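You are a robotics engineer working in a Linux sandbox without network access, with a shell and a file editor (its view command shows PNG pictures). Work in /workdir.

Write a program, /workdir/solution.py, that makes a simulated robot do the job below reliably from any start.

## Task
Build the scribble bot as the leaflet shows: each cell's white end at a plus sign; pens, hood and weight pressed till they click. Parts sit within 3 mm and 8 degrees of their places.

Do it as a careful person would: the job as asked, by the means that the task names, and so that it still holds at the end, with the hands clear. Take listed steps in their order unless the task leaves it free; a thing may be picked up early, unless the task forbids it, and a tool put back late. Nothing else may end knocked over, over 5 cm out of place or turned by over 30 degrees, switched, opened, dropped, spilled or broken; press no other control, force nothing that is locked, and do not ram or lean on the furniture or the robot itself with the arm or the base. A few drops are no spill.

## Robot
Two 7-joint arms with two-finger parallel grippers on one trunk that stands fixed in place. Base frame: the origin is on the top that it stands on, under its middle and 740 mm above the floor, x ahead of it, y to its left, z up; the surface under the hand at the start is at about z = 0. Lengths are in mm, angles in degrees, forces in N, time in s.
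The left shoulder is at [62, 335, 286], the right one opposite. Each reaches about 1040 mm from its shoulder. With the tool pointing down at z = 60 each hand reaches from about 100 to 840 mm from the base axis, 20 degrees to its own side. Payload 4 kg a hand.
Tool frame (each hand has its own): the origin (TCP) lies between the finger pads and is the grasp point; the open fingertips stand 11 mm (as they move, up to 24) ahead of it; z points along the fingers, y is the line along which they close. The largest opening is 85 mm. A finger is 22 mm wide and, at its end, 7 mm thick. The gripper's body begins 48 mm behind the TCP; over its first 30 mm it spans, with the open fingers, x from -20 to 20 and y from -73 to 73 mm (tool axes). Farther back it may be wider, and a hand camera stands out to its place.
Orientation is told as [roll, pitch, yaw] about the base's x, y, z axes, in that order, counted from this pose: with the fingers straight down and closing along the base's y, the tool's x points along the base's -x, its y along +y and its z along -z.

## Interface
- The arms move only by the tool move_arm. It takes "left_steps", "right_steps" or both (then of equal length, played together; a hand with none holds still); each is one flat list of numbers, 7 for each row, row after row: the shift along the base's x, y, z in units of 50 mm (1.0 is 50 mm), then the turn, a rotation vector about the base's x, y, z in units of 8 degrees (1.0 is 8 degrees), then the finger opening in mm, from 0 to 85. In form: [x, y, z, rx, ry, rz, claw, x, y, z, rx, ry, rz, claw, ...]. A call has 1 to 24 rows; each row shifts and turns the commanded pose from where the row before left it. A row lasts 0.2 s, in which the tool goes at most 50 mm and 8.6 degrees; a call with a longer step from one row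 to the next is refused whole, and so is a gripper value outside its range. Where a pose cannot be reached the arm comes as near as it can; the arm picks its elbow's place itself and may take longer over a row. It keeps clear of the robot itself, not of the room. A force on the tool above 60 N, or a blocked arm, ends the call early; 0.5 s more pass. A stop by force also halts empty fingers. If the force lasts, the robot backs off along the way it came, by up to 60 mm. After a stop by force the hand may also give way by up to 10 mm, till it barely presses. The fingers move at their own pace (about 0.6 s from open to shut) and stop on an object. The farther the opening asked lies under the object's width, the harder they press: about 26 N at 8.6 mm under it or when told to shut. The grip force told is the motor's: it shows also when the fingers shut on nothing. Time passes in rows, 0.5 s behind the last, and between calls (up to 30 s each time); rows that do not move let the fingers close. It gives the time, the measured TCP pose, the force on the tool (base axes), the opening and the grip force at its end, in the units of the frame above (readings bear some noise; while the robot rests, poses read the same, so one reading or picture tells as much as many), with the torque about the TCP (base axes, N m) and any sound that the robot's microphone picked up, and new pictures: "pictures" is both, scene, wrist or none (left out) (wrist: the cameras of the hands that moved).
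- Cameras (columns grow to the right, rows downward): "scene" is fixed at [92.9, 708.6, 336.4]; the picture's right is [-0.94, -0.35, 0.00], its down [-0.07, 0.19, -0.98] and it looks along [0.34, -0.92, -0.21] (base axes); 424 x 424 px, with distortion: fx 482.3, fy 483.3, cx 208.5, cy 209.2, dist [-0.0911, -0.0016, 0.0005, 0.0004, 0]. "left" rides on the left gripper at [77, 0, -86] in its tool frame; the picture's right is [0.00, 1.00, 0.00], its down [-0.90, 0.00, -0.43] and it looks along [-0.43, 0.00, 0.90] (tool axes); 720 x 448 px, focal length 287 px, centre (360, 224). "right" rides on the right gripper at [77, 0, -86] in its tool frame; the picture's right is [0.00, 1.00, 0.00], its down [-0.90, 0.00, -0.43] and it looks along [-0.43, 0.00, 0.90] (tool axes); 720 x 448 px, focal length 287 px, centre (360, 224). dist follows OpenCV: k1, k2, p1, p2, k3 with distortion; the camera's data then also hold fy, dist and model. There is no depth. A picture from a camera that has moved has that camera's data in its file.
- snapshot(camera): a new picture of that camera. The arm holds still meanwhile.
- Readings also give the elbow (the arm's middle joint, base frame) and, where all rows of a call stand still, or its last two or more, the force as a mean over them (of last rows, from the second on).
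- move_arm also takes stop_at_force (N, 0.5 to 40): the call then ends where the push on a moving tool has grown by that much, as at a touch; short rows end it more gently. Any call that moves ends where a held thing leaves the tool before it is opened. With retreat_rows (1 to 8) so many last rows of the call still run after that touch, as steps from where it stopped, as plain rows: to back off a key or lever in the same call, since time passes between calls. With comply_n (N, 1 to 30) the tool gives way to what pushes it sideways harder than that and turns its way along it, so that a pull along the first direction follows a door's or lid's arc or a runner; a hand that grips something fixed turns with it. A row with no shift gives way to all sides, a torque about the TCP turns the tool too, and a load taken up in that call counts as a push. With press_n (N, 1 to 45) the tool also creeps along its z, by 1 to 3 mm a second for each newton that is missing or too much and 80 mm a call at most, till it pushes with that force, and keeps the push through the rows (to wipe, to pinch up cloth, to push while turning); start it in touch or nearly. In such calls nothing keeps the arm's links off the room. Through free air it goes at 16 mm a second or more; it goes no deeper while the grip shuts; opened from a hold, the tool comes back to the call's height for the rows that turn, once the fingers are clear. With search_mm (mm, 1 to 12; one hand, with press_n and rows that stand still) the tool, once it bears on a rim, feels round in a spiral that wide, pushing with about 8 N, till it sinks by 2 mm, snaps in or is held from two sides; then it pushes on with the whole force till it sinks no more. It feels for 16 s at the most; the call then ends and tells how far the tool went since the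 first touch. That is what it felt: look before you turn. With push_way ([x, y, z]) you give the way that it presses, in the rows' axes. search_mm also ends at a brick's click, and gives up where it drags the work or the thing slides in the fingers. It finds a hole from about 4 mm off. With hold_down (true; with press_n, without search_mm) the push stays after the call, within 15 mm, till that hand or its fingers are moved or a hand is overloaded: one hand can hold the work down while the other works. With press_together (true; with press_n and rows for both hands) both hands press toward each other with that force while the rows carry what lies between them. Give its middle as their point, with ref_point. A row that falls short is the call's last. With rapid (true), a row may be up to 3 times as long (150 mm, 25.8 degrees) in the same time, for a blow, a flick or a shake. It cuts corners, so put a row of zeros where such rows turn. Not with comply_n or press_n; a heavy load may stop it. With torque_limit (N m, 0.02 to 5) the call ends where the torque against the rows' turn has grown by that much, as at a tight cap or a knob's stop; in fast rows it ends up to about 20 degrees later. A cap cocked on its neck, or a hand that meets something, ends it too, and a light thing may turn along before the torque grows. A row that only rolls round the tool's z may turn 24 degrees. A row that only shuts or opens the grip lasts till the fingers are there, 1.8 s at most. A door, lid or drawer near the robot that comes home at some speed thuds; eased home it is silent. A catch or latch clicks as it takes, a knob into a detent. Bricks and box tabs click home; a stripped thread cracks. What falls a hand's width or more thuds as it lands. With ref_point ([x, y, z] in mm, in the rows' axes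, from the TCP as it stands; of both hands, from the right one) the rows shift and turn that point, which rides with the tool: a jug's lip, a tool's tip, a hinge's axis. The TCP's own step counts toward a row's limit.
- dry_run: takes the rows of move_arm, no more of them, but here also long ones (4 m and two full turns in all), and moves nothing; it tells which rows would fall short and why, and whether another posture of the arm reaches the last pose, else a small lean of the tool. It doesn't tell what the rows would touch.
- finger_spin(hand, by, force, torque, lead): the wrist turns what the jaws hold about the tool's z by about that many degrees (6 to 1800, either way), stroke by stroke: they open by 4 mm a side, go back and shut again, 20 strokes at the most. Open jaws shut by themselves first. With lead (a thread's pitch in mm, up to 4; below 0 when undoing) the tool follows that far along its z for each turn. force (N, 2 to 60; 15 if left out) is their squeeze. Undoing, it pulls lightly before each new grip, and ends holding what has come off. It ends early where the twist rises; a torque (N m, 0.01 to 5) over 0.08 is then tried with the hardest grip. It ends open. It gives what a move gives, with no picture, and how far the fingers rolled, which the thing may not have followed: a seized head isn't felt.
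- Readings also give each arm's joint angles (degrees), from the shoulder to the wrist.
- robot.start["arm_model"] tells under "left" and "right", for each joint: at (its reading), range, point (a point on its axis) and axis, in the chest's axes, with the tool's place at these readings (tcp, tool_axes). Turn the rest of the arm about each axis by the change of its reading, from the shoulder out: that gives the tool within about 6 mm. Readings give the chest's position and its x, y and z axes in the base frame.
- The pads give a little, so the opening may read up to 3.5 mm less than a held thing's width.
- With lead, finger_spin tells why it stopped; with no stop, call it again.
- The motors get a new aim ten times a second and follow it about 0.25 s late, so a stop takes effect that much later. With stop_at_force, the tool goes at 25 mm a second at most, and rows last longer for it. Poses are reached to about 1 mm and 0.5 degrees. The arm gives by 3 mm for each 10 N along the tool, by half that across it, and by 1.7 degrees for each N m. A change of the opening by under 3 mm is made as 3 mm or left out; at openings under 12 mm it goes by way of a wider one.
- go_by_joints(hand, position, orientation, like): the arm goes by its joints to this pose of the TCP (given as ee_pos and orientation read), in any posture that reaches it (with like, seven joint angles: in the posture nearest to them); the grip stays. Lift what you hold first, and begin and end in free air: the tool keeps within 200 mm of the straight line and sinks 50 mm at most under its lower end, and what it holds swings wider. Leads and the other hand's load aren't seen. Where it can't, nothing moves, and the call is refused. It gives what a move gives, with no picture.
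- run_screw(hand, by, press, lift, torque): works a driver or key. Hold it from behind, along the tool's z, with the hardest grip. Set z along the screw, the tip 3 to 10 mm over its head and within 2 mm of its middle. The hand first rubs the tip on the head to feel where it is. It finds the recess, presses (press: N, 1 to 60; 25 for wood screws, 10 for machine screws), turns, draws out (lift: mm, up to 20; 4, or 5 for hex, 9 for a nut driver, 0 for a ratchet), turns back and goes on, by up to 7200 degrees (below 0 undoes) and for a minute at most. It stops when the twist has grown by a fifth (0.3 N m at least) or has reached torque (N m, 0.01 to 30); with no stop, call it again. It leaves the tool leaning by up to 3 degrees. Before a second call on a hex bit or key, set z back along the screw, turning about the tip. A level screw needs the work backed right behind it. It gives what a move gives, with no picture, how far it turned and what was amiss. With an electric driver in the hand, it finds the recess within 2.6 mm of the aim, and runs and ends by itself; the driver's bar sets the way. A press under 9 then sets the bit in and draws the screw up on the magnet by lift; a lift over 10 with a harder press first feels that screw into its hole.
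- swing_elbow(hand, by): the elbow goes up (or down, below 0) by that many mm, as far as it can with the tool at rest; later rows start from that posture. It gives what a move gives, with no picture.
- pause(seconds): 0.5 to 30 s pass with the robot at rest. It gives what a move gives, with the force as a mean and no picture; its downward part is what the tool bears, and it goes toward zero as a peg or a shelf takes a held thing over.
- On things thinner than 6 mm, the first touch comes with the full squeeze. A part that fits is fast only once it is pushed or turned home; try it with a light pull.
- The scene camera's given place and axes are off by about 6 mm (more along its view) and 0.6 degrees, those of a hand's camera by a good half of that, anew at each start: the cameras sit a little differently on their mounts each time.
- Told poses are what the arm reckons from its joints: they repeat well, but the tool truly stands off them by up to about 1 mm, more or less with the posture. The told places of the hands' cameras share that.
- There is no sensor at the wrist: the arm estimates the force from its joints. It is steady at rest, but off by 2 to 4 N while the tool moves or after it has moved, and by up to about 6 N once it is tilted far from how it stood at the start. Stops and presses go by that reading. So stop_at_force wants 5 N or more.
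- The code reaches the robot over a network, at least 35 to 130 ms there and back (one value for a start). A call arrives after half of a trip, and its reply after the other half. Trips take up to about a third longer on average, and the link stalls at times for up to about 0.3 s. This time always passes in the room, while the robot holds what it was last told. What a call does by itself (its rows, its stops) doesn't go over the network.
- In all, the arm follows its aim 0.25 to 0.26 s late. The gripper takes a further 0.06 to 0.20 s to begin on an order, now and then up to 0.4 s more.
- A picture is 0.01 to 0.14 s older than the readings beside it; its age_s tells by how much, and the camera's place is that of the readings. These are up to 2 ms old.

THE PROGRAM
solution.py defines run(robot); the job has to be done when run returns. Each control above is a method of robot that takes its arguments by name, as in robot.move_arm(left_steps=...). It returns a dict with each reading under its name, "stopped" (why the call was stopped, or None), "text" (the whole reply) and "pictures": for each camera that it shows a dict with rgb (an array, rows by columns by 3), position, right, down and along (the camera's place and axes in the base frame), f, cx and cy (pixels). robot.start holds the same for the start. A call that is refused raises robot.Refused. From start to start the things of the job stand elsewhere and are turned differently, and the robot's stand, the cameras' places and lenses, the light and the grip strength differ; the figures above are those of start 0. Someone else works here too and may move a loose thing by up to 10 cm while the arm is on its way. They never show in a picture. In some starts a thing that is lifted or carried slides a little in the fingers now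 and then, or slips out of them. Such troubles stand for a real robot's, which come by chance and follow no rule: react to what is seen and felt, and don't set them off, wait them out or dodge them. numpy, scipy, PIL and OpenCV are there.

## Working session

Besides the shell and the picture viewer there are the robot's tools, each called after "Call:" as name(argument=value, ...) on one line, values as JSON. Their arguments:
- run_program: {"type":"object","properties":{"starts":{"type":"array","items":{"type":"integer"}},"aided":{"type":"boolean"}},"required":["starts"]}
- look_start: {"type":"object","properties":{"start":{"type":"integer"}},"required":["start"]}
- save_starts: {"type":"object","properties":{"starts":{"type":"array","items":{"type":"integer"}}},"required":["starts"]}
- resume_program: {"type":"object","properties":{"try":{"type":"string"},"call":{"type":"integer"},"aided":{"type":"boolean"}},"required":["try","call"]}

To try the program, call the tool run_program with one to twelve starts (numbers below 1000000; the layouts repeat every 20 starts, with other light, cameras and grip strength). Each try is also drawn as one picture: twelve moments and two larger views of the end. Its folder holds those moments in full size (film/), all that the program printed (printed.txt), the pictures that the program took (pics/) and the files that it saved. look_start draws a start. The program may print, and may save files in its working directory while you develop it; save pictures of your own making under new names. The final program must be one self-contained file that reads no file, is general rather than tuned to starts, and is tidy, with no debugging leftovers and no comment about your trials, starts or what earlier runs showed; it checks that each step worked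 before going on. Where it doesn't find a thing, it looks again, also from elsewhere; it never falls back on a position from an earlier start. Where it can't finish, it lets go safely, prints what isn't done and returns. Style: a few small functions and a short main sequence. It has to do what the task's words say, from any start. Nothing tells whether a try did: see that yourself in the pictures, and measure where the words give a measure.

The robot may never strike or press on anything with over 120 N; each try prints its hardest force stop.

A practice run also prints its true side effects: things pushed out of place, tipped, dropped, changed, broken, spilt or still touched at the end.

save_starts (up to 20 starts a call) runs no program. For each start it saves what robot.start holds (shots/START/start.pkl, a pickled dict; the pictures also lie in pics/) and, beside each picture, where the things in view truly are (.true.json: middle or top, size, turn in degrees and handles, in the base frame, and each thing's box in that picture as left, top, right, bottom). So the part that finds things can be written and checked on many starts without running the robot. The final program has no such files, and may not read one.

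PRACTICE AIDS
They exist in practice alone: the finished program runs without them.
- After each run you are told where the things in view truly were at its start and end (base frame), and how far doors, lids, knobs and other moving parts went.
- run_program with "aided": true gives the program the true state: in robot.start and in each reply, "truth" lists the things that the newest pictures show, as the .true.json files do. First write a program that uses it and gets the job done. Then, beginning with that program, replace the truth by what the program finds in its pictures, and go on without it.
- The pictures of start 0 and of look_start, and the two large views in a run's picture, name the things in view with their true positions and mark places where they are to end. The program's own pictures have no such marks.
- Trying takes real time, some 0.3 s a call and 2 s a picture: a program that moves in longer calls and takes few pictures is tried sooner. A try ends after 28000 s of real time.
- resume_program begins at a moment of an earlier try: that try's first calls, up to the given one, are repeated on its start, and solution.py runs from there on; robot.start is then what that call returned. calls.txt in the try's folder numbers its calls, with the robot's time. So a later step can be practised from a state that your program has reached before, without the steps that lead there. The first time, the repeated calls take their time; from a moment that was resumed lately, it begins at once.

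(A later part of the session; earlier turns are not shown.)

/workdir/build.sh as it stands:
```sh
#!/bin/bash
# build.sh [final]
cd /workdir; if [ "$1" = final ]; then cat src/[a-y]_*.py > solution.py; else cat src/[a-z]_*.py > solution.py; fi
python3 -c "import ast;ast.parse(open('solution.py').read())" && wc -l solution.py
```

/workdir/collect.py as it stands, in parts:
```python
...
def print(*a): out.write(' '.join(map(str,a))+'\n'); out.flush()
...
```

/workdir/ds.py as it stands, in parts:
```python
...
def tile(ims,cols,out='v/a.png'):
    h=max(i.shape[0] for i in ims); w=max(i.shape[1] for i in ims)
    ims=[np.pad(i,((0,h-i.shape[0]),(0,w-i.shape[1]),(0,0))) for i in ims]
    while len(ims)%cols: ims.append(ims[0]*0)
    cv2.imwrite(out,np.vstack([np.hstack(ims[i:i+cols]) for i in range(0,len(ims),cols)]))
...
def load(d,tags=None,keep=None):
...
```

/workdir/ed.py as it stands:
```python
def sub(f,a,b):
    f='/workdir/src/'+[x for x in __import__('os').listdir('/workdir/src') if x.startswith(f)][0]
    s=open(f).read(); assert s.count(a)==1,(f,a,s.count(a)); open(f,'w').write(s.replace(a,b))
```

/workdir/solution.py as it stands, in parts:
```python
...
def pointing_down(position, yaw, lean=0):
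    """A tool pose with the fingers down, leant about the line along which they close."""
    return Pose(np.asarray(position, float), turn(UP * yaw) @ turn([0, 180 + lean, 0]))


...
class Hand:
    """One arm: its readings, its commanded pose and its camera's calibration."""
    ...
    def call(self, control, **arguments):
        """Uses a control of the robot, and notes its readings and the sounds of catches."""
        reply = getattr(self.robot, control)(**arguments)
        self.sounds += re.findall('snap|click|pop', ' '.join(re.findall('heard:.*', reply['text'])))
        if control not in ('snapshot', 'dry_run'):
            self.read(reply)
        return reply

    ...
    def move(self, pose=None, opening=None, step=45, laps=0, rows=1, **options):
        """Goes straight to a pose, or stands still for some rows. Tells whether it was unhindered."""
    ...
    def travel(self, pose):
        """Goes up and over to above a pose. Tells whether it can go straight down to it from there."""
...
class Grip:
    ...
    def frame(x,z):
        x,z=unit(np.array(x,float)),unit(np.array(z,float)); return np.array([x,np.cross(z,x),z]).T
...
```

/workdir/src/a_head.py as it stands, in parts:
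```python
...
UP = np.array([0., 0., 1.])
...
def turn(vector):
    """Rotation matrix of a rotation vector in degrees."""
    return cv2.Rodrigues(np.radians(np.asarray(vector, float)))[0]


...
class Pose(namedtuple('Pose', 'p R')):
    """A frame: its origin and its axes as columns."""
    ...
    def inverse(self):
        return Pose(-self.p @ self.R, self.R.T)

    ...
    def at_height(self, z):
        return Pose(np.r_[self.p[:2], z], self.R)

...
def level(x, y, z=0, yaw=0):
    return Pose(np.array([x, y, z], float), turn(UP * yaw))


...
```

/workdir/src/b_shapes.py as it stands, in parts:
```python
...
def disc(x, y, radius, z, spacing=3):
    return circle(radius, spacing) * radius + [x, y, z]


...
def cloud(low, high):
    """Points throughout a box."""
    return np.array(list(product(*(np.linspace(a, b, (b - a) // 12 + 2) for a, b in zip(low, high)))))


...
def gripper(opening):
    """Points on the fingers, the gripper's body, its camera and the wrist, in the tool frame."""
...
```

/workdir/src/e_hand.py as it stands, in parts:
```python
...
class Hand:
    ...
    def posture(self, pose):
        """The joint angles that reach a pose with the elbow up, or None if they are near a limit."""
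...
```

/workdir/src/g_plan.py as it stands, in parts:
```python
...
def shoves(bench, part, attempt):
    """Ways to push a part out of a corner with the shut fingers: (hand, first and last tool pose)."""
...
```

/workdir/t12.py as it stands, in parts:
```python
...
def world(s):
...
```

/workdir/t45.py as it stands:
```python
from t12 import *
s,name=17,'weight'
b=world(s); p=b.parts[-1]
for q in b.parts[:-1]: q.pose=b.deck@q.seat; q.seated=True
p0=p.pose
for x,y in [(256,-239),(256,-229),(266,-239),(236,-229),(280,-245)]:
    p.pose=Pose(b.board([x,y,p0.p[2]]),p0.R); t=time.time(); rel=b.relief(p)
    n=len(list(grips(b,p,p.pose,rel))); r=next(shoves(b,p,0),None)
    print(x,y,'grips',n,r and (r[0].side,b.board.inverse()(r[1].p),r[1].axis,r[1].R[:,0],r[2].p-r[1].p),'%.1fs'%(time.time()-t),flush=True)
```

Call:
run_program(starts=[1], aided=true)

```text
start 1: the program ran to its end; ended at 0 s after 5 calls; force stops 0; side effects: none; picture: runs/036_start1/film.png
truly, at the start (base frame, mm): round cell middle [304.0, 255.0, 20.0], turned 168.0 degrees; round cell middle [263.0, 121.0, 19.0], turned 175.0 degrees; shaker motor middle [320.0, 151.0, 41.0], turned -25.0 degrees; red felt pen middle [385.0, 265.0, 57.0], turned -90.0 degrees; blue felt pen middle [385.0, 210.0, 57.0], turned -90.0 degrees; green felt pen middle [385.0, 155.0, 57.0], turned -90.0 degrees; motor hood middle [415.0, -298.0, 29.0], turned -144.0 degrees; wobble weight middle [216.0, -24.0, 18.0], turned -2.0 degrees; bot deck middle [330.0, -7.0, 71.0], turned -90.0 degrees; blue project board middle [330.0, 0.0, 31.0], turned -90.0 degrees; bot leaflet middle [595.0, -7.0, 133.0], turned -89.0 degrees; green club t-shirt middle [619.0, 410.0, 35.0], its own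 corners (two of the hem, then the upper outer ends) [[538.0, 415.0, 2.0], [614.0, 433.0, 1.0], [635.0, 312.0, 1.0], [558.0, 483.0, 3.0]], the middle of its top edge [711.0, 358.0, 2.0], 17% lying open
truly, at the end (base frame, mm): round cell middle [304.0, 255.0, 20.0], turned 168.0 degrees; round cell middle [263.0, 121.0, 19.0], turned 175.0 degrees; shaker motor middle [320.0, 151.0, 41.0], turned -25.0 degrees; red felt pen middle [385.0, 265.0, 57.0], turned -90.0 degrees; blue felt pen middle [385.0, 210.0, 57.0], turned -90.0 degrees; green felt pen middle [385.0, 155.0, 57.0], turned -90.0 degrees; motor hood middle [415.0, -298.0, 29.0], turned -144.0 degrees; wobble weight middle [216.0, -24.0, 18.0], turned -2.0 degrees; bot deck middle [330.0, -7.0, 71.0], turned -90.0 degrees; blue project board middle [330.0, 0.0, 31.0], turned -90.0 degrees; bot leaflet middle [595.0, -7.0, 133.0], turned -89.0 degrees; green club t-shirt middle [619.0, 410.0, 35.0], its own corners (two of the hem, then the upper outer ends) [[538.0, 415.0, 2.0], [614.0, 433.0, 1.0], [635.0, 312.0, 1.0], [558.0, 483.0, 3.0]], the middle of its top edge [711.0, 358.0, 2.0], 17% lying open
right refused it found no way there; nothing moved
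left refused it found no way there; nothing moved
left refused it found no way there; nothing moved
left refused it found no way there; nothing moved
left refused it found no way there; nothing moved
```

```bash
cd /workdir && cat src/[a-y]_*.py > solution.py && cat >> solution.py <<'E'

def run(robot):
    import pickle
    out=[]; L=Hand(robot,'left',[])
    for k,(yaw,lean,p) in enumerate([(295,0,[235,430,230]),(205,0,[235,430,230]),(250,0,[235,430,230]),(115,0,[235,430,230]),(295,-40,[200,470,260]),(295,40,[290,350,220])]):
        if L.travel(pointing_down(p,yaw,lean)) and L.move(pointing_down(p,yaw,lean),opening=40):
            L.call('pause',seconds=.5); s=robot.snapshot(camera='scene')['pictures']['scene']; cv2.imwrite(f'h{k}.png',s['rgb'][...,::-1])
            out.append((k,tuple(L.pose),{a:b for a,b in s.items() if a!='rgb'}))
        else: print(k,'no')
    pickle.dump(out,open('h.pkl','wb'))
E
```

```text
(no output)
```

Call:
run_program(starts=[0], aided=true)

```text
start 0: the program ran to its end; ended at 58 s after 34 calls; force stops 0; side effects: none; picture: runs/037_start0/film.png
truly, at the start (base frame, mm): round cell middle [300.0, 177.0, 19.0], turned 159.0 degrees; round cell middle [261.0, 22.0, 19.0], turned -129.0 degrees; shaker motor middle [405.0, -245.0, 41.0], turned -164.0 degrees; red felt pen middle [385.0, 215.0, 57.0], turned -90.0 degrees; blue felt pen middle [385.0, 160.0, 57.0], turned -90.0 degrees; green felt pen middle [385.0, 105.0, 57.0], turned -90.0 degrees; motor hood middle [380.0, -348.0, 29.0], turned 31.0 degrees; wobble weight middle [255.0, -282.0, 18.0], turned 150.0 degrees; bot deck middle [330.0, -57.0, 71.0], turned -90.0 degrees; bot leaflet middle [595.0, -71.0, 133.0], turned -90.0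 degrees; blue club t-shirt middle [620.0, -462.0, 37.0], its own corners (two of the hem, then the upper outer ends) [[633.0, -529.0, 2.0], [602.0, -485.0, 2.0], [611.0, -352.0, 1.0], [684.0, -476.0, 5.0]], the middle of its top edge [627.0, -425.0, 56.0], 17% lying open; blue project board middle [330.0, -50.0, 31.0], turned -90.0 degrees
truly, at the end (base frame, mm): round cell middle [300.0, 177.0, 19.0], turned 159.0 degrees; round cell middle [261.0, 22.0, 19.0], turned -129.0 degrees; shaker motor middle [405.0, -245.0, 41.0], turned -164.0 degrees; red felt pen middle [385.0, 215.0, 57.0], turned -90.0 degrees; blue felt pen middle [385.0, 160.0, 57.0], turned -90.0 degrees; green felt pen middle [385.0, 105.0, 57.0], turned -90.0 degrees; motor hood middle [380.0, -348.0, 29.0], turned 31.0 degrees; wobble weight middle [255.0, -282.0, 18.0], turned 150.0 degrees; bot leaflet middle [595.0, -71.0, 133.0], turned -90.0 degrees; blue club t-shirt middle [620.0, -462.0, 37.0], its own corners (two of the hem, then the upper outer ends) [[633.0, -529.0, 2.0], [602.0, -485.0, 2.0], [611.0, -352.0, 1.0], [684.0, -476.0, 5.0]], the middle of its top edge [627.0, -425.0, 56.0], 17% lying open; green club t-shirt middle [619.0, 360.0, 35.0], its own corners (two of the hem, then the upper outer ends) [[538.0, 365.0, 2.0], [614.0, 383.0, 1.0], [635.0, 262.0, 1.0], [558.0, 433.0, 3.0]], the middle of its top edge [710.0, 308.0, 2.0], 17% lying open; bot deck middle [330.0, -57.0, 71.0], turned -90.0 degrees; blue project board middle [330.0, -50.0, 31.0], turned -90.0 degrees
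```

```bash
cd /workdir && ./build.sh final && cat > t49.py <<'E'
from ds import *
d='runs/037_start0/'; ims=[]
for k,pose,c in pickle.load(open(d+'h.pkl','rb')):
    T=Pose(*pose); im=cv2.imread(d+f'h{k}.png'); im=(255*(im/255.)**.5).astype('u1'); R=np.array([c['right'],c['down'],c['along']])
    K=np.array([[c['f'],0,c['cx']],[0,c.get('fy',c['f']),c['cy']],[0,0,1]])
    pr=lambda P: cv2.projectPoints((T(P)-c['position'])@R.T,np.zeros(3),np.zeros(3),K,np.array(c['dist']))[0][:,0]
    o=np.round(pr(np.array([[10,0,-70.]]))[0]).astype(int); r=140
    cr=cv2.resize(cv2.getRectSubPix(im,(2*r,2*r),tuple(map(float,o))),None,fx=1.6,fy=1.6,interpolation=cv2.INTER_CUBIC)
    g=gripper(40); m=np.zeros(cr.shape[:2],'u1')
    for lo,hi in [((45,-22,-110),(95,22,-75)),((-60,-25,-110),(-20,25,-85)),((-20,-40,-80),(20,40,-48))]:
        cv2.polylines(cr,[cv2.convexHull(np.int32((pr(cloud(lo,hi))-o+r)*1.6))],True,(0,255,255),1)
    for z in (-80,-110): cv2.polylines(cr,[np.int32((pr(disc(0,0,46,z))-o+r)*1.6)],True,(255,0,255),1)
    ims.append(cr)
tile(ims,3,'/tmp/m2.png')
E
python t49.py
```

```text
1271 solution.py
```

View /tmp/m2.png

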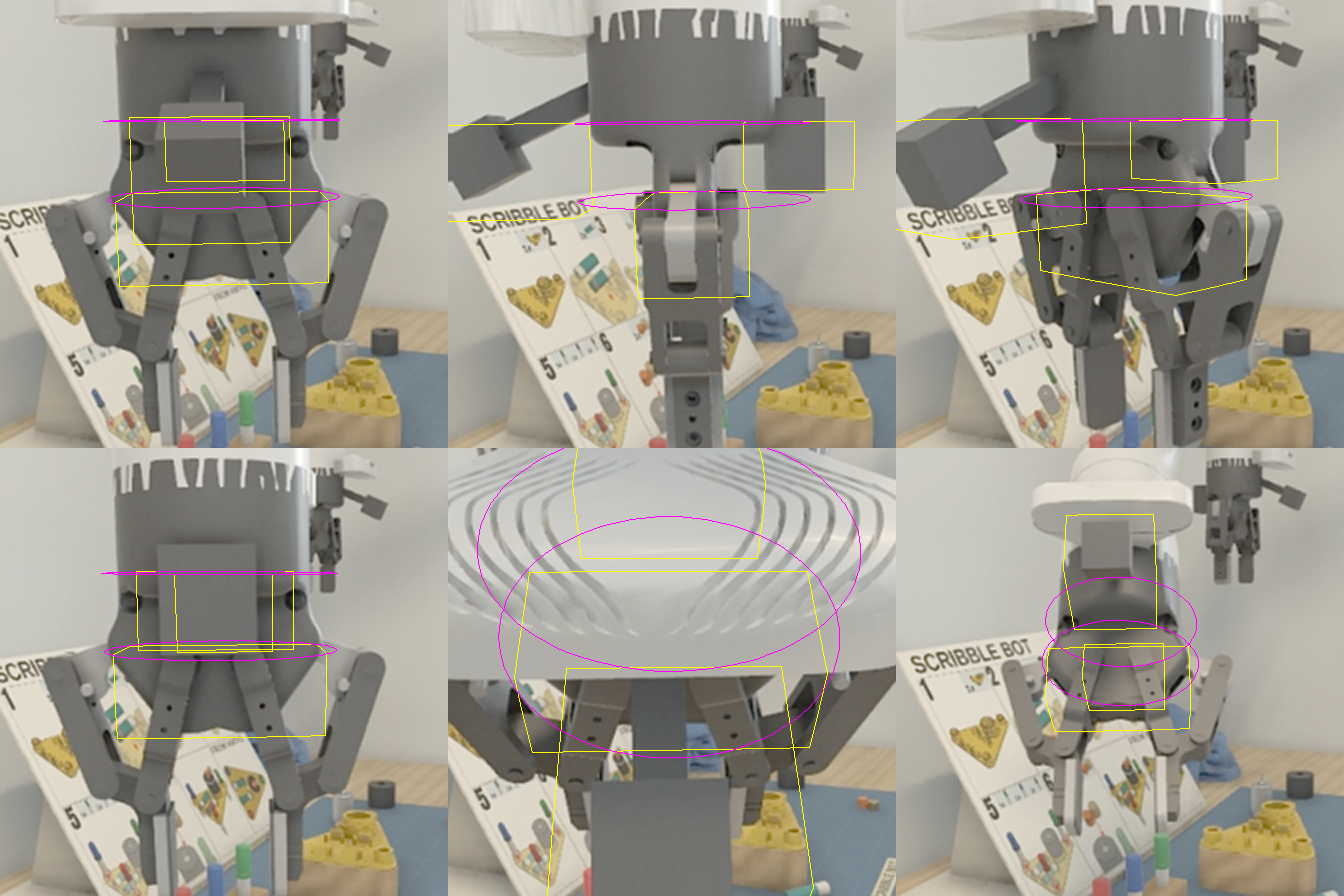

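```bash
cd /workdir && sed -i -e 's/for lo,hi in \[.*\]:/for lo,hi in [((35,-45,-170),(80,45,-135)),((58,-15,-115),(100,15,-77)),((-58,-19,-120),(-30,19,-84))]:/' -e 's/\[\[10,0,-70.\]\]/[[20,0,-125.]]/' -e 's/for z in (-80,-110)/for z in (-140,-185)/' -e 's/r=140/r=175/' -e 's/1\.6/1.25/g' t49.py && python t49.py
```

```text
(no output)
```

View /tmp/m2.png

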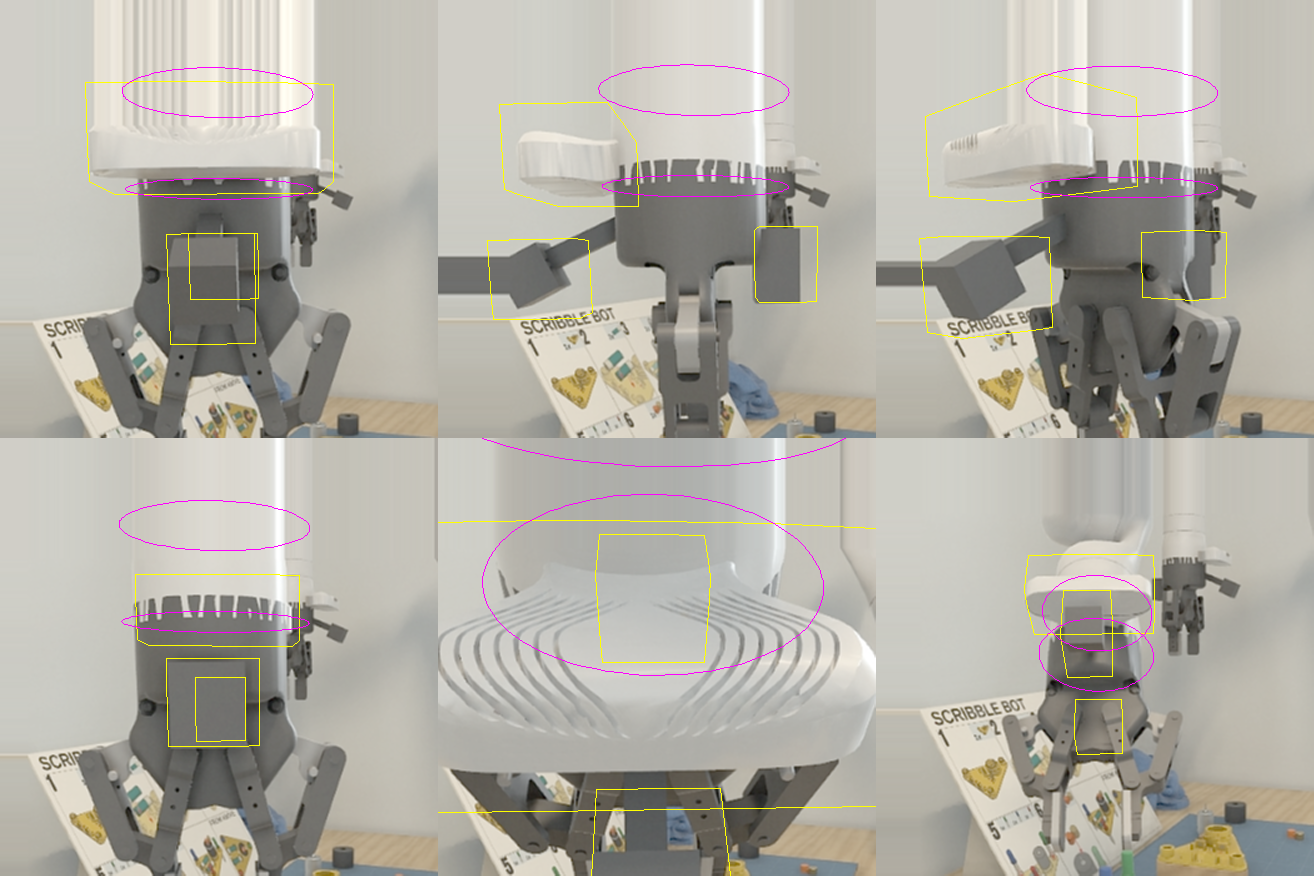

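```bash
cd /workdir && python - <<'E'
from ed import sub
sub('b',"""             cloud((95, -22, -110), (105, 22, -100)), cloud((-60, -25, -110), (-20, 25, -85))]
""","""             cloud((95, -22, -110), (105, 22, -100)), cloud((-60, -25, -110), (-20, 25, -85)),
             cloud((30, -46, -165), (73, 46, -138))]
""")
sub('b','''"""Points on the fingers, the gripper's body, its camera and the wrist, in the tool frame."""''','''"""Points on the fingers, the gripper's body, its camera and the wrist with its housing, in the tool frame."""''')
E
(timeout 570 python t12.py 0 1 2 3 4 5 6 7 8 9 > /tmp/c1.txt 2>&1 & timeout 570 python t12.py 10 11 12 13 14 15 16 17 18 19 > /tmp/c2.txt 2>&1; wait); cat /tmp/c1.txt /tmp/c2.txt; timeout 100 python t45.py
```

```text
0 c[l50:0>0B-0,r14:0>0] c[l14:0>0] m[r28:0>0] h[r41:0>0] g[l14:0>0] b[l14:0>0] r[l14:0>0] w[l14:0>0] 8.4s
1 c[l14:0>0] c[l14:0>0] m[l28:0>0] h[r41:0>0] g[l14:0>0] b[l14:0>0] r[l14:0>0] w[l14:0>0] 3.8s
2 c[r14:0>0] c[l50:15>0B-0,r14:0>0] m[r28:0>0] h[r41:0>0] g[l14:0>0] b[l14:0>0] r[l14:0>0] w[l14:0>0] 8.2s
3 c[l50:0>0B-0,l14:0>0] c[l14:0>0] m[l28:0>0] h[l41:0>0] g[l14:0>0] b[l14:0>0] r[l14:0>0] w[r14:0>0] 8.5s
4 c[r14:0>0] c[r14:0>0] m[r28:0>0] h[r41:0>0] g[l14:0>0] b[l14:0>0] r[l14:0>0] w[l32:0>0B0,r14:0>0] 19.0s
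5 c[r14:0>0] c[r14:15>15B-0,r14:0>0] m[l28:0>0] h[r41:0>0] g[l14:0>0] b[l14:0>0] r[l14:0>0] w[l14:0>0] 8.6s
6 c[r14:0>0] c[r14:15>15B-0,r14:0>0] m[l28:0>0] h[l41:0>0] g[l14:0>0] b[l14:0>0] r[l14:0>0] w[r14:0>0] 8.4s
7 c[r14:0>0] c[l14:15>15B-0,r14:0>0] m[r28:0>0] h[l41:0>0B-0,r41:45>45B0,r41:0>0] g[l14:0>0] b[l14:0>0] r[l14:0>0] w[l14:0>0] 34.9s
8 c[r14:0>0] c[r14:0>0] m[r28:0>0] h[r41:15>15] g[l14:0>0] b[l14:0>0] r[l14:0>0] w[l14:0>0] 3.9s
9 c[l14:0>0] c[r14:0>0] m[r28:0>0] h[r41:45>45B-0,r41:0>0] g[l14:0>0] b[l14:0>0] r[l14:0>0] w[r14:0>0] 16.0s
10 c[l14:0>0] c[l50:0>0B-0,r14:0>0] m[r28:0>0] h[r41:0>0] g[l14:0>0] b[l14:0>0] r[l14:0>0] w[l32:45>46B9,r14:0>0] 23.0s
11 c[l14:0>0] c[r14:0>0] m[r28:15>15B0,r28:45>45B0,r28:0>0] h[r41:0>0] g[l14:0>0] b[l14:0>0] r[l14:0>0] w[r14:0>0] 10.0s
12 c[l14:0>0] c[r14:0>0] m[r28:0>0] h[r41:0>0] g[l14:0>0] b[l14:0>0] r[l14:0>0] w[l14:0>0] 3.7s
13 c[r14:0>0] c[l14:0>0] m[l28:0>0] h[r41:15>15] g[l14:0>0] b[l14:0>0] r[l14:0>0] w[r14:0>0] 3.7s
14 c[r50:15>0B-0,r14:0>0] c[l50:15>0B-0,r14:0>0] m[r28:0>0] h[l41:15>15] g[l14:0>0] b[l14:0>0] r[l14:0>0] w[l32:15>15B0,r14:0>0] 28.6s
15 c[l14:0>0] c[r50:30>0B-0,r14:0>0] m[r28:0>0] h[r41:0>0] g[r14:0>0] b[l14:0>0] r[l14:0>0] w[r14:15>15] 8.7s
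16 c[l50:30>0B-0,r14:0>0] c[r14:15>15B-0,r14:0>0] m[l28:0>0] h[r41:15>8] g[l14:0>0] b[l14:0>0] r[l14:0>0] w[l14:0>0] 12.7s
17 c[r14:0>0] c[r14:0>0] m[r28:0>0] h[l41:0>0] g[l14:0>0] b[l14:0>0] r[l14:0>0] w[r32:0>1B0,r32:45>45B8,r14:0>0] 33.4s
18 c[l14:0>0] c[r14:0>0] m[r28:0>0] h[r41:0>0] g[l14:0>0] b[l14:0>0] r[l14:0>0] w[l14:0>0] 3.8s
19 c[l50:0>0B-0,l14:0>0] c[r14:0>0] m[r28:0>0] h[r41:0>0] g[l14:0>0] b[l14:0>0] r[l14:0>0] w[r14:0>0] 8.4s
256 -239 grips 0 ('right', array([ 275.63, -242.84,   28.64]), array([ 0.17,  0.39, -0.91]), array([0.84, 0.43, 0.34]), array([-73.61, -42.5 ,   0.  ])) 0.7s
256 -229 grips 0 ('right', array([ 276.74, -241.11,   28.9 ]), array([-0.  ,  0.5 , -0.87]), array([ 1., -0., -0.]), array([-85.,   0.,   0.])) 0.7s
266 -239 grips 0 None 0.9s
236 -229 grips 0 ('right', array([ 256.74, -241.11,   29.66]), array([-0.  ,  0.5 , -0.87]), array([ 1., -0., -0.]), array([-45.,   0.,   0.])) 0.4s
280 -245 grips 0 None 1.0s
```

```bash
cd /workdir && awk '/EXILED/{f=1} f' runs/035_start4/out.txt | grep "EXILED\|update ->\|plan ->\|shove\|pick ->\|TOUCH\|survey ->\|stop_at" | cut -c1-200 | head -24; ./build.sh
```

```text
1216.2 EXILED weight [250.8 236.7   6. ] TRUTH[573.0, 233.0, 6.0] yaw109.0 tilt0 err[7.7 4.6 0. ]
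1242.6   update -> False weight None  (17.2s)
1316.5   survey -> [v96 v97 v98 v99 v100 v101 v102 v103]  (1.2s)
1316.5   update -> False weight None  (16.0s)
1379.6   survey -> [v104 v105 v106 v107 v108 v109 v110 v111]  (1.3s)
1379.6   update -> True weight <[573.3 231.3   6. ] ax[  0   0 100] hx107> TRUTH[573.0, 233.0, 6.0] yaw109.0 tilt0 err[ 0.3 -1.7  0. ] (5.3s)
1422.4   update -> True weight <[573.  232.5   6. ] ax[  0   0 100] hx108> TRUTH[573.0, 233.0, 6.0] yaw109.0 tilt0 err[-0.  -0.5  0. ] (3.6s)
1422.4  plan -> [None None]  (17.3s)
1422.4  shove  weight 0
1464.1   #803 m l [600.5 237.   27.9] F [ 2.8  3.5 -0.7] w 0.00 {'stop_at_force': 8} 
1468.1   #804 m l [519.4 259.5  28.4] F [ 1.7  2.6 -1.3] w 0.00 {'stop_at_force': 10} 
1470.5  shove -> None  (0.6s)
1500.5   update -> True weight <[514.3 235.3   6. ] ax[  0   0 100] hx165> TRUTH[514.0, 236.0, 6.0] yaw166.0 tilt0 err[ 0.3 -0.7  0. ] (4.1s)
1534.2   update -> True weight <[514.5 235.6   6. ] ax[  0   0 100] hx164> TRUTH[514.0, 236.0, 6.0] yaw166.0 tilt0 err[ 0.5 -0.4  0. ] (4.0s)
1534.2  plan -> [G(left weight w31.5 held<[ 0.7  0.3 21.8] ax[-26   0 -97] hx-90>) Goal(board -2 <[ 281.  -219.8   18. ] ax[  0   0 100] hx-90>)]  (16.7s)
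1575.9   #850 m l [515.2 240.5  26.7] F [ 2.   1.9 -2.5] w 36.30 {'stop_at_force': 8} 
1576.9  pick -> True  (0.1s)
1600.4    #871 m l [ 275.7 -220.2   39. ] F [1.9 0.7 0.1] w 32.30 {'stop_at_force': 6} 
1644.2   update -> True weight <[ 281.1 -219.3   18. ] ax[  0   0 100] hx-89> TRUTH[280.0, -220.0, 18.0] yaw-89.0 tilt0 err[1.1 0.7 0. ] (2.8s)
1644.2  plan -> [G(right weight w13.5 held<[-9. -0. 20.] ax[   0    0 -100] hx-180>) Goal(seat 0 <[330.4 -31.5 118. ] ax[  0   0 100] hx-90>)]  (0.2s)
1661.2   #902 m r [ 281.  -210.1   38.2] F [ 1.6 -1.3  0.7] w 22.40 {'stop_at_force': 8} 
1662.2  pick -> True  (0.1s)
1674.1    #915 m r [332.2 -21.2 145.5] F [0.2 0.  2.2] w 13.90 {'stop_at_force': 6} TOUCH
1678.2    #919 m r [331.3 -21.  145.5] F [1.4 0.2 0.2] w 13.90 {'stop_at_force': 6} TOUCH
1438 solution.py
```

Call:
run_program(starts=[17,57,12], aided=true)

```text
start 17: the program ran to its end; ended at 1519 s after 833 calls; force stops 0; side effects: none; picture: runs/038_start17/film.png
truly, at the start (base frame, mm): round cell middle [196.0, 214.0, 19.0], turned 111.0 degrees; round cell middle [187.0, 131.0, 19.0], turned 178.0 degrees; shaker motor middle [382.0, 53.0, 41.0], turned 42.0 degrees; red felt pen middle [335.0, 215.0, 57.0], turned -90.0 degrees; blue felt pen middle [335.0, 160.0, 57.0], turned -90.0 degrees; green felt pen middle [335.0, 105.0, 57.0], turned -90.0 degrees; motor hood middle [185.0, -222.0, 29.0], turned 18.0 degrees; wobble weight middle [446.0, -298.0, 7.0], turned 93.0 degrees; bot leaflet middle [550.0, -50.0, 133.0], turned -90.0 degrees; bot deck middle [280.0, -57.0, 71.0], turned -90.0 degrees; green club t-shirt middle [569.0, 360.0, 35.0], its own corners (two of the hem, then the upper outer ends) [[488.0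, 365.0, 2.0], [564.0, 383.0, 1.0], [585.0, 262.0, 1.0], [508.0, 433.0, 3.0]], the middle of its top edge [661.0, 308.0, 2.0], 17% lying open; blue project board middle [280.0, -50.0, 31.0], turned -90.0 degrees
truly, at the end (base frame, mm): round cell middle [296.0, -19.0, 69.0], turned 90.0 degrees; round cell middle [264.0, -18.0, 69.0], turned -90.0 degrees; shaker motor middle [280.0, -73.0, 91.0], turned 121.0 degrees; red felt pen middle [232.0, -2.0, 59.0], turned 105.0 degrees; blue felt pen middle [328.0, -2.0, 59.0], turned 45.0 degrees; green felt pen middle [280.0, -112.0, 59.0], turned 73.0 degrees; motor hood middle [280.0, -72.0, 93.0], turned -162.0 degrees; wobble weight middle [280.0, -82.0, 118.0], turned -91.0 degrees; bot deck middle [280.0, -57.0, 71.0], turned -90.0 degrees; green club t-shirt middle [569.0, 360.0, 35.0], its own corners (two of the hem, then the upper outer ends) [[488.0, 365.0, 2.0], [564.0, 383.0, 1.0], [585.0, 262.0, 1.0], [508.0, 433.0, 3.0]], the middle of its top edge [661.0, 308.0, 2.0], 17% lying open; blue project board middle [280.0, -50.0, 31.0], turned -90.0 degrees; bot leaflet middle [560.0, -41.0, 133.0], turned -88.0 degrees
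The scribble bot is built.
t=1518 cpu=183 views=111 wall=185 swl swl swl swl EXw[ 246. -240.]

start 57: the program ran to its end; ended at 1787 s after 927 calls; force stops 0; side effects: none; picture: runs/038_start57/film.png
truly, at the start (base frame, mm): round cell middle [196.0, 214.0, 19.0], turned 111.0 degrees; round cell middle [187.0, 131.0, 19.0], turned 178.0 degrees; shaker motor middle [382.0, 53.0, 41.0], turned 42.0 degrees; red felt pen middle [335.0, 215.0, 57.0], turned -90.0 degrees; blue felt pen middle [335.0, 160.0, 57.0], turned -90.0 degrees; green felt pen middle [335.0, 105.0, 57.0], turned -90.0 degrees; motor hood middle [185.0, -222.0, 29.0], turned 18.0 degrees; wobble weight middle [446.0, -298.0, 7.0], turned 93.0 degrees; green club t-shirt middle [569.0, 360.0, 35.0], its own corners (two of the hem, then the upper outer ends) [[488.0, 365.0, 2.0], [564.0, 383.0, 1.0], [585.0, 262.0, 1.0], [508.0, 433.0, 3.0]], the middle of its top edge [661.0, 308.0, 2.0], 17% lying open; bot deck middle [280.0, -57.0, 71.0], turned -90.0 degrees; bot leaflet middle [550.0, -50.0, 133.0], turned -90.0 degrees; blue project board middle [280.0, -50.0, 31.0], turned -90.0 degrees
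truly, at the end (base frame, mm): round cell middle [265.0, -18.0, 69.0], turned -90.0 degrees; round cell middle [296.0, -18.0, 69.0], turned 91.0 degrees; red felt pen middle [232.0, -2.0, 59.0], turned 59.0 degrees; blue felt pen middle [328.0, -2.0, 59.0], turned 45.0 degrees; green felt pen middle [280.0, -112.0, 59.0], turned 44.0 degrees; motor hood middle [280.0, -72.0, 93.0], turned 173.0 degrees; wobble weight middle [535.0, -280.0, 6.0], turned 173.0 degrees; green club t-shirt middle [569.0, 360.0, 35.0], its own corners (two of the hem, then the upper outer ends) [[488.0, 365.0, 2.0], [564.0, 383.0, 1.0], [585.0, 262.0, 1.0], [508.0, 433.0, 3.0]], the middle of its top edge [661.0, 308.0, 2.0], 17% lying open; blue club t-shirt middle [570.0, -462.0, 37.0], its own corners (two of the hem, then the upper outer ends) [[582.0, -530.0, 2.0], [552.0, -485.0, 2.0], [560.0, -352.0, 1.0], [633.0, -476.0, 5.0]], the middle of its top edge [577.0, -425.0, 56.0], 17% lying open; bot leaflet middle [550.0, -50.0, 133.0], turned -90.0 degrees
Stopped: the weight could not be seated.
Not done: weight
t=1787 cpu=308 views=134 wall=247 swr swr swr swr insert:motor@489 swr swl swl EXw[ 259. -229.]

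start 12: the program ran to its end; ended at 1316 s after 758 calls; force stops 0; side effects: none; picture: runs/038_start12/film.png
truly, at the start (base frame, mm): round cell middle [212.0, 196.0, 19.0], turned -85.0 degrees; round cell middle [225.0, 60.0, 19.0], turned 115.0 degrees; shaker motor middle [409.0, -130.0, 41.0], turned 78.0 degrees; red felt pen middle [385.0, 265.0, 57.0], turned -90.0 degrees; blue felt pen middle [385.0, 210.0, 57.0], turned -90.0 degrees; green felt pen middle [385.0, 155.0, 57.0], turned -90.0 degrees; motor hood middle [257.0, -73.0, 29.0], turned 42.0 degrees; wobble weight middle [233.0, -281.0, 18.0], turned 3.0 degrees; bot leaflet middle [608.0, -13.0, 133.0], turned -92.0 degrees; bot deck middle [330.0, -7.0, 71.0], turned -90.0 degrees; blue project board middle [330.0, 0.0, 31.0], turned -90.0 degrees; green club t-shirt middle [619.0, 410.0, 35.0], its own corners (two of the hem, then the upper outer ends) [[538.0, 415.0, 2.0], [614.0, 433.0, 1.0], [635.0, 312.0, 1.0], [558.0, 483.0, 3.0]], the middle of its top edge [710.0, 358.0, 2.0], 17% lying open
truly, at the end (base frame, mm): round cell middle [314.0, 32.0, 69.0], turned -91.0 degrees; round cell middle [347.0, 31.0, 69.0], turned 89.0 degrees; red felt pen middle [282.0, 48.0, 59.0], turned 74.0 degrees; blue felt pen middle [378.0, 47.0, 59.0], turned -150.0 degrees; green felt pen middle [329.0, -62.0, 59.0], turned 14.0 degrees; motor hood middle [330.0, -22.0, 93.0], turned -106.0 degrees; wobble weight middle [331.0, -31.0, 118.0], turned -86.0 degrees; bot deck middle [330.0, -7.0, 71.0], turned -91.0 degrees; blue project board middle [330.0, 0.0, 31.0], turned -90.0 degrees; green club t-shirt middle [619.0, 410.0, 35.0], its own corners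 (two of the hem, then the upper outer ends) [[538.0, 415.0, 2.0], [614.0, 433.0, 1.0], [635.0, 312.0, 1.0], [558.0, 483.0, 3.0]], the middle of its top edge [710.0, 358.0, 2.0], 17% lying open; bot leaflet middle [617.0, -9.0, 133.0], turned -91.0 degrees
The scribble bot is built.
t=1316 cpu=95 views=107 wall=233 swr swr EXw[ 256. -258.]
```

```bash
cd /workdir && cat > t50.py <<'E'
import pickle,sys
for d in sys.argv[1:]:
    last=None
    for l in pickle.load(open(d+'/log.pkl','rb')):
        for t in l['truth'] or []:
            if 'leaflet' in t['name'] and t['centre']!=last: last=t['centre']; print(d,round(l['t']),l['tag'],last,t['yaw'])
E
python t50.py runs/038*; for s in 17 12; do echo == $s; grep find_furn runs/038_start$s/out.txt | cut -c1-200;  awk '/locate +weight/{f=1} f' runs/038_start$s/out.txt | grep "EXILED\|update ->\|plan ->\|shove\|pick \|deliver  \|TOUCH\|survey ->\|stop_at" | cut -c1-200 | head -28; done; echo == 57; awk '/EXILED/{f=1} f' runs/038_start57/out.txt | grep "EXILED\|update ->\|plan ->\|shove\|pick \|deliver  \|TOUCH\|survey ->\|stop_at" | cut -c1-200 | head -12
```

```text
runs/038_start12 22 calibrate [608.0, -13.0, 133.0] -92.0
runs/038_start12 1200 locate [617.0, -9.0, 133.0] -91.0
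runs/038_start17 22 calibrate [550.0, -50.0, 133.0] -90.0
runs/038_start17 1090 start [551.0, -49.0, 133.0] -90.0
runs/038_start17 1202 locate [560.0, -41.0, 133.0] -88.0
runs/038_start57 22 calibrate [550.0, -50.0, 133.0] -90.0
== 17
 153.5 find_furniture -> None <[279.8 -50.2  -0. ] ax[  0   0 100] hx-0> <[454.7 -50.4  -0. ] ax[  0   0 100] hx-0> (0.1s)
1003.3  update -> True weight <[ 445.8 -297.8    7.4] ax[100   5   0] hx93> TRUTH[446.0, -298.0, 7.0] yaw93.0 tilt91 err[-0.2  0.2  0.4] (4.3s)
1003.3 pick  G(right weight w31.5 held<[-3.   0.3 19.1] ax[100   0   0] hx-90>)
1017.7  #565 m r [ 448.6 -297.4   25.9] F [ 2.1 -1.4  3.5] w 40.70 {'stop_at_force': 8} 
1018.7 pick -> True  (0.1s)
1018.7 deliver  G(right weight w31.5 held<[-3.   0.4 19.4] ax[100   0   0] hx-90>) Goal(board 30 <[ 480.  -289.7    7.6] ax[   0 -100    0] hx-0>)
1030.6   #577 m r [ 480.4 -292.9   26.9] F [ 0.1 -0.7  3.8] w 32.30 {'stop_at_force': 6} TOUCH
1059.8  update -> True weight <[ 480.4 -290.2    7.4] ax[  -1 -100    0] hx-0> TRUTH[480.0, -290.0, 7.0] yaw-1.0 tilt91 err[ 0.4 -0.2  0.4] (10.7s)
1059.8 shove  weight 0
1079.9  #602 m r [ 450.3 -297.    30.9] F [2.1 2.8 2.8] w 0.00 {'stop_at_force': 8} 
1082.5  #603 m r [ 495.5 -297.2   31.7] F [ 1.4 -1.   2.5] w 0.00 {'stop_at_force': 10} 
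1085.1 shove -> None  (0.1s)
1089.8 EXILED weight [ 245.8 -239.9    7.4] TRUTH[522.0, -288.0, 7.0] yaw9.0 tilt91 err[ 3.4 -2.2  0.4]
1118.8   update -> True weight <[ 522.  -288.     7.4] ax[ 15 -99   0] hx9> TRUTH[522.0, -288.0, 7.0] yaw9.0 tilt91 err[-0.  -0.   0.4] (13.7s)
1157.8   update -> True weight <[ 522.  -287.8    7.4] ax[ 16 -99   0] hx9> TRUTH[522.0, -288.0, 7.0] yaw9.0 tilt91 err[-0.   0.2  0.4] (2.1s)
1157.8  plan -> [None None]  (13.3s)
1157.8  shove  weight 0
1191.5   #651 m r [ 552.4 -287.8   28.7] F [2.7 0.2 3. ] w 0.00 {'stop_at_force': 8} 
1193.8   #652 m r [ 508.5 -295.2   29.5] F [3.1 0.9 1.5] w 0.00 {'stop_at_force': 10} 
1196.1  shove -> None  (0.4s)
1217.6   update -> True weight <[ 480.6 -294.8    7.4] ax[ 18 -98   0] hx10> TRUTH[481.0, -294.0, 7.0] yaw11.0 tilt91 err[-0.4 -0.8  0.4] (3.2s)
1217.6  plan -> [G(right weight w31.5 held<[-0.  -0.3 19.2] ax[-97   0 -26] hx90>) Goal(board 189 <[ 221.7 -214.1   19.4] ax[ 87 -50   0] hx60>)]  (13.4s)
1217.6  pick  G(right weight w31.5 held<[-0.  -0.3 19.2] ax[-97   0 -26] hx90>)
1247.2   #680 m r [ 481.7 -299.3   25.8] F [1.9 0.7 0.9] w 40.50 {'stop_at_force': 8} 
1248.2  pick -> True  (0.1s)
1248.2  deliver  G(right weight w31.5 held<[-0.2 -0.3 19.2] ax[-97   0 -26] hx90>) Goal(board 189 <[ 221.7 -214.1   19.4] ax[ 87 -50   0] hx60>)
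1259.1    #692 m r [ 225.9 -216.4   38.3] F [ 2.4 -1.6  1. ] w 32.30 {'stop_at_force': 6} 
1304.8   update -> True weight <[ 221.3 -214.1   19.4] ax[ 87 -49   0] hx61> TRUTH[222.0, -214.0, 19.0] yaw61.0 tilt91 err[-0.7 -0.1  0.4] (2.7s)
1304.8  plan -> [G(right weight w31.5 held<[ 4.4  0.3 20.5] ax[ 71   0 -71] hx-90>) Goal(board 2 <[ 357.6 -298.2   25.6] ax[  0   0 100] hx-150>)]  (13.6s)
== 12
 157.0 find_furniture -> None <[329.2   0.3  -0. ] ax[  0   0 100] hx-0> <[512.4  -9.6  -0. ] ax[  0   0 100] hx-2> (0.2s)
 932.1  update -> True weight <[ 232.7 -281.9   18. ] ax[  0   0 100] hx3> TRUTH[233.0, -281.0, 18.0] yaw3.0 tilt0 err[-0.3 -0.9  0. ] (1.6s)
 932.1 pick  G(right weight w13.5 held<[ 9.3  0.  19.8] ax[-26   0 -97] hx0>)
 948.6  #542 m r [ 228.9 -281.9   39.3] F [0.7 0.6 0.1] w 22.80 {'stop_at_force': 8} 
 949.6 pick -> True  (0.1s)
 949.6 deliver  G(right weight w13.5 held<[ 9.3 -0.4 19.6] ax[-26   1 -97] hx-0>) Goal(board 0 <[ 539.6 -249.8    6. ] ax[  0   0 100] hx-90>)
 962.3   #555 m r [ 540.5 -246.1   27.1] F [1.6 0.4 2.9] w 14.00 {'stop_at_force': 6} 
 998.1  update -> True weight <[ 540.4 -250.     6. ] ax[  0   0 100] hx-90> TRUTH[541.0, -250.0, 6.0] yaw-90.0 tilt0 err[-0.6 -0.   0. ] (1.4s)
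 998.1 shove  weight 0
1010.1  #580 m r [ 517.6 -259.5   25.6] F [ 0.6  0.3 -0.9] w 0.00 {'stop_at_force': 8} 
1012.7  #581 m r [ 561.8 -267.1   26.4] F [-0.7 -1.8 -1.6] w 0.00 {'stop_at_force': 10} 
1015.1 shove -> None  (0.2s)
1019.4 EXILED weight [ 255.6 -258.1    6. ] TRUTH[575.0, -252.0, 6.0] yaw-34.0 tilt0 err[ 9.8 -5.9  0. ]
1069.5   update -> False weight None  (0.3s)
1121.3   survey -> [v85 v86 v87 v88 v89 v90 v91 v92]  (1.1s)
1121.3   update -> True weight <[ 573.8 -251.4    6. ] ax[  0   0 100] hx-35> TRUTH[575.0, -252.0, 6.0] yaw-34.0 tilt0 err[-1.2  0.6  0. ] (3.5s)
1152.2   update -> True weight <[ 574.4 -252.     6. ] ax[  0   0 100] hx-34> TRUTH[575.0, -252.0, 6.0] yaw-34.0 tilt0 err[-0.6  0.   0. ] (1.9s)
1152.2  plan -> [None None]  (14.1s)
1152.2  shove  weight 0
1179.1   #675 m r [ 596.7 -250.2   28. ] F [-0.6  1.5 -0.9] w 0.00 {'stop_at_force': 8} 
1181.6   #676 m r [ 564.6 -282.8   29.4] F [-1.8  0.8 -1.9] w 0.00 {'stop_at_force': 10} 
1184.2  shove -> None  (0.4s)
1215.3   update -> True weight <[ 542.3 -279.6    6. ] ax[  0   0 100] hx-45> TRUTH[543.0, -280.0, 6.0] yaw-44.0 tilt0 err[-0.7  0.4  0. ] (1.5s)
1215.3  plan -> [G(right weight w13.5 held<[-9.2 -0.  19.7] ax[ 26   0 -97] hx180>) Goal(seat 0 <[328.5 -31.5 118. ] ax[  0   0 100] hx-91>)]  (0.2s)
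1215.3  pick  G(right weight w13.5 held<[-9.2 -0.  19.7] ax[ 26   0 -97] hx180>)
1231.7   #704 m r [ 538.7 -277.1   26.9] F [-1.  -1.3 -1.6] w 22.00 {'stop_at_force': 8} 
1232.8  pick -> True  (0.1s)
1232.8  deliver  G(right weight w13.5 held<[-9.5  0.5 19.2] ax[ 26   0 -97] hx-180>) Goal(seat 0 <[328.5 -31.5 118. ] ax[  0   0 100] hx-91>)
1247.4    #719 m r [329.8 -26.1 140.9] F [-1.3 -0.8 -1.3] w 14.00 {'stop_at_force': 6} TOUCH
== 57
1224.4 EXILED weight [ 258.7 -229.1    6. ] TRUTH[535.0, -280.0, 6.0] yaw173.0 tilt180 err[3.3 1.  0. ]
1254.2   update -> True weight <[ 535.9 -280.9    6. ] ax[   0    0 -100] hx168> TRUTH[535.0, -280.0, 6.0] yaw173.0 tilt180 err[ 0.9 -0.9  0. ] (11.8s)
1290.5   update -> True weight <[ 536.2 -279.9    6. ] ax[   0    0 -100] hx172> TRUTH[535.0, -280.0, 6.0] yaw173.0 tilt180 err[1.2 0.1 0. ] (1.4s)
1290.5  plan -> [None None]  (13.1s)
1290.5  shove  weight 0
1290.5  shove -> None  (0.9s)
1324.5   update -> True weight <[ 536.1 -279.8    6. ] ax[   0    0 -100] hx172> TRUTH[535.0, -280.0, 6.0] yaw173.0 tilt180 err[1.1 0.2 0. ] (0.9s)
1324.5  plan -> [None None]  (13.8s)
1324.5  shove  weight 1
1324.5  shove -> None  (0.9s)
1373.0   update -> True weight <[ 535.8 -279.8    6. ] ax[   0    0 -100] hx172> TRUTH[535.0, -280.0, 6.0] yaw173.0 tilt180 err[0.8 0.2 0. ] (0.8s)
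1373.0  plan -> [None None]  (13.9s)
```

```bash
cd /workdir && for s in 17 12; do awk '/EXILED/{f=1} f' runs/038_start$s/out.txt | awk '/shove  weight/{g=1} g{print} /shove ->/{if(g) exit}' | cut -c1-170; done; cat > t51.py <<'E'
from t12 import *
for s,lf,wp in [(17,level(454.7,-50.4),Pose(np.array([522,-287.8,7.4]),turn(UP*9)@turn([90,0,0]))),(12,level(512.4,-9.6,0,-2),level(574.4,-252,6,-34))]:
    b=world(s); b.leaflet=lf; p=b.parts[-1]
    for q in b.parts[:-1]: q.pose=b.deck@q.seat; q.seated=True
    p.pose=wp; h,first,last=next(shoves(b,p,0))
    print(s,h.side,first.p,last.p,'z',first.axis,'x',first.R[:,0],'y',first.R[:,1],np.round(h.posture(first)),np.round(h.posture(first.at_height(260))))
    g=gripper(0); L=lf.inverse()(first(g))
    under=L[:,2]<np.minimum(1.8*L[:,0]+3,268)
    d=np.where(under,-210-L[:,1],99); 
    for i in np.argsort(d)[:4]: print('   gap %.1f'%d[i],'tool',g[i],'leaflet',L[i])
E
python t51.py
```

```text
1157.8  shove  weight 0
1175.2   #647 m r [ 433.8 -301.2  260.1] F [ 1.7 -1.4  1.2] w 85.10  
1187.3   #648 g r [ 552.7 -288.1  260.2] F [0.8 0.1 1.5] w 85.10  
1188.9   #650 m r [ 553.2 -288.4   78.8] F [1.4 1.2 1.1] w 0.00  
1191.5   #651 m r [ 552.4 -287.8   28.7] F [2.7 0.2 3. ] w 0.00 {'stop_at_force': 8} 
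1193.8   #652 m r [ 508.5 -295.2   29.5] F [3.1 0.9 1.5] w 0.00 {'stop_at_force': 10} 
1195.4   #653 m r [ 508.3 -294.7  221.4] F [ 1.3 -0.6  2. ] w 0.00  
1196.1   #654 m r [ 508.1 -295.4  260.5] F [1.6 1.  0.2] w 0.00  
1196.1  shove -> None  (0.4s)
1152.2  shove  weight 0
1170.3   #671 m r [ 485.3 -264.7  260.5] F [-1.3  1.5 -0.6] w 85.20  
1174.7   #672 g r [ 596.9 -251.1  259.9] F [ 0.5  0.9 -1.8] w 85.20  
1176.3   #674 m r [ 597.7 -250.8   78.9] F [ 0.4  1.  -1.7] w 0.00  
1179.1   #675 m r [ 596.7 -250.2   28. ] F [-0.6  1.5 -0.9] w 0.00 {'stop_at_force': 8} 
1181.6   #676 m r [ 564.6 -282.8   29.4] F [-1.8  0.8 -1.9] w 0.00 {'stop_at_force': 10} 
1183.3   #677 m r [ 565.1 -283.1  222.2] F [-1.8 -0.7 -2. ] w 0.00  
1184.2   #678 m r [ 565.4 -283.   260.5] F [ 0.   0.5 -2.2] w 0.00  
1184.2  shove -> None  (0.4s)
17 right [ 552.82 -288.09   28.9 ] [ 508.38 -295.13   28.9 ] z [-0.08  0.49 -0.87] x [-0.99 -0.16 -0.  ] y [-0.14  0.86  0.5 ] [ -12.   52.    0.   89.  -35.   55. -135.] [ -12.   34.    0.   77.  -28.   82. -153.]
   gap 5.9 tool [-11.    13.    18.22] leaflet [ 105.8  -215.85   19.62]
   gap 6.5 tool [-20.    62.   -70.78] leaflet [ 115.02 -216.48  121.2 ]
   gap 6.7 tool [-5.5  13.   18.22] leaflet [ 100.37 -216.71   19.62]
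   gap 7.4 tool [-14.29  62.   -70.78] leaflet [ 109.37 -217.38  121.2 ]
12 right [ 597.14 -250.74   28.79] [ 565.32 -282.56   28.79] z [-0.06  0.42 -0.91] x [-0.7   0.63  0.34] y [0.72 0.65 0.25] [ -5.  54.   0.  83. -31.  54. 160.] [ -5.  37.   0.  68. -25.  82. 145.]
   gap 3.4 tool [ 20.    62.   -70.78] leaflet [ 126.89 -213.41  115.42]
   gap 4.0 tool [ 20.    50.   -52.78] leaflet [ 117.25 -214.03   96.07]
   gap 5.0 tool [11.   13.   18.22] leaflet [  92.84 -214.98   19.29]
   gap 6.5 tool [11.    7.   24.22] leaflet [  88.24 -216.54   12.33]
```

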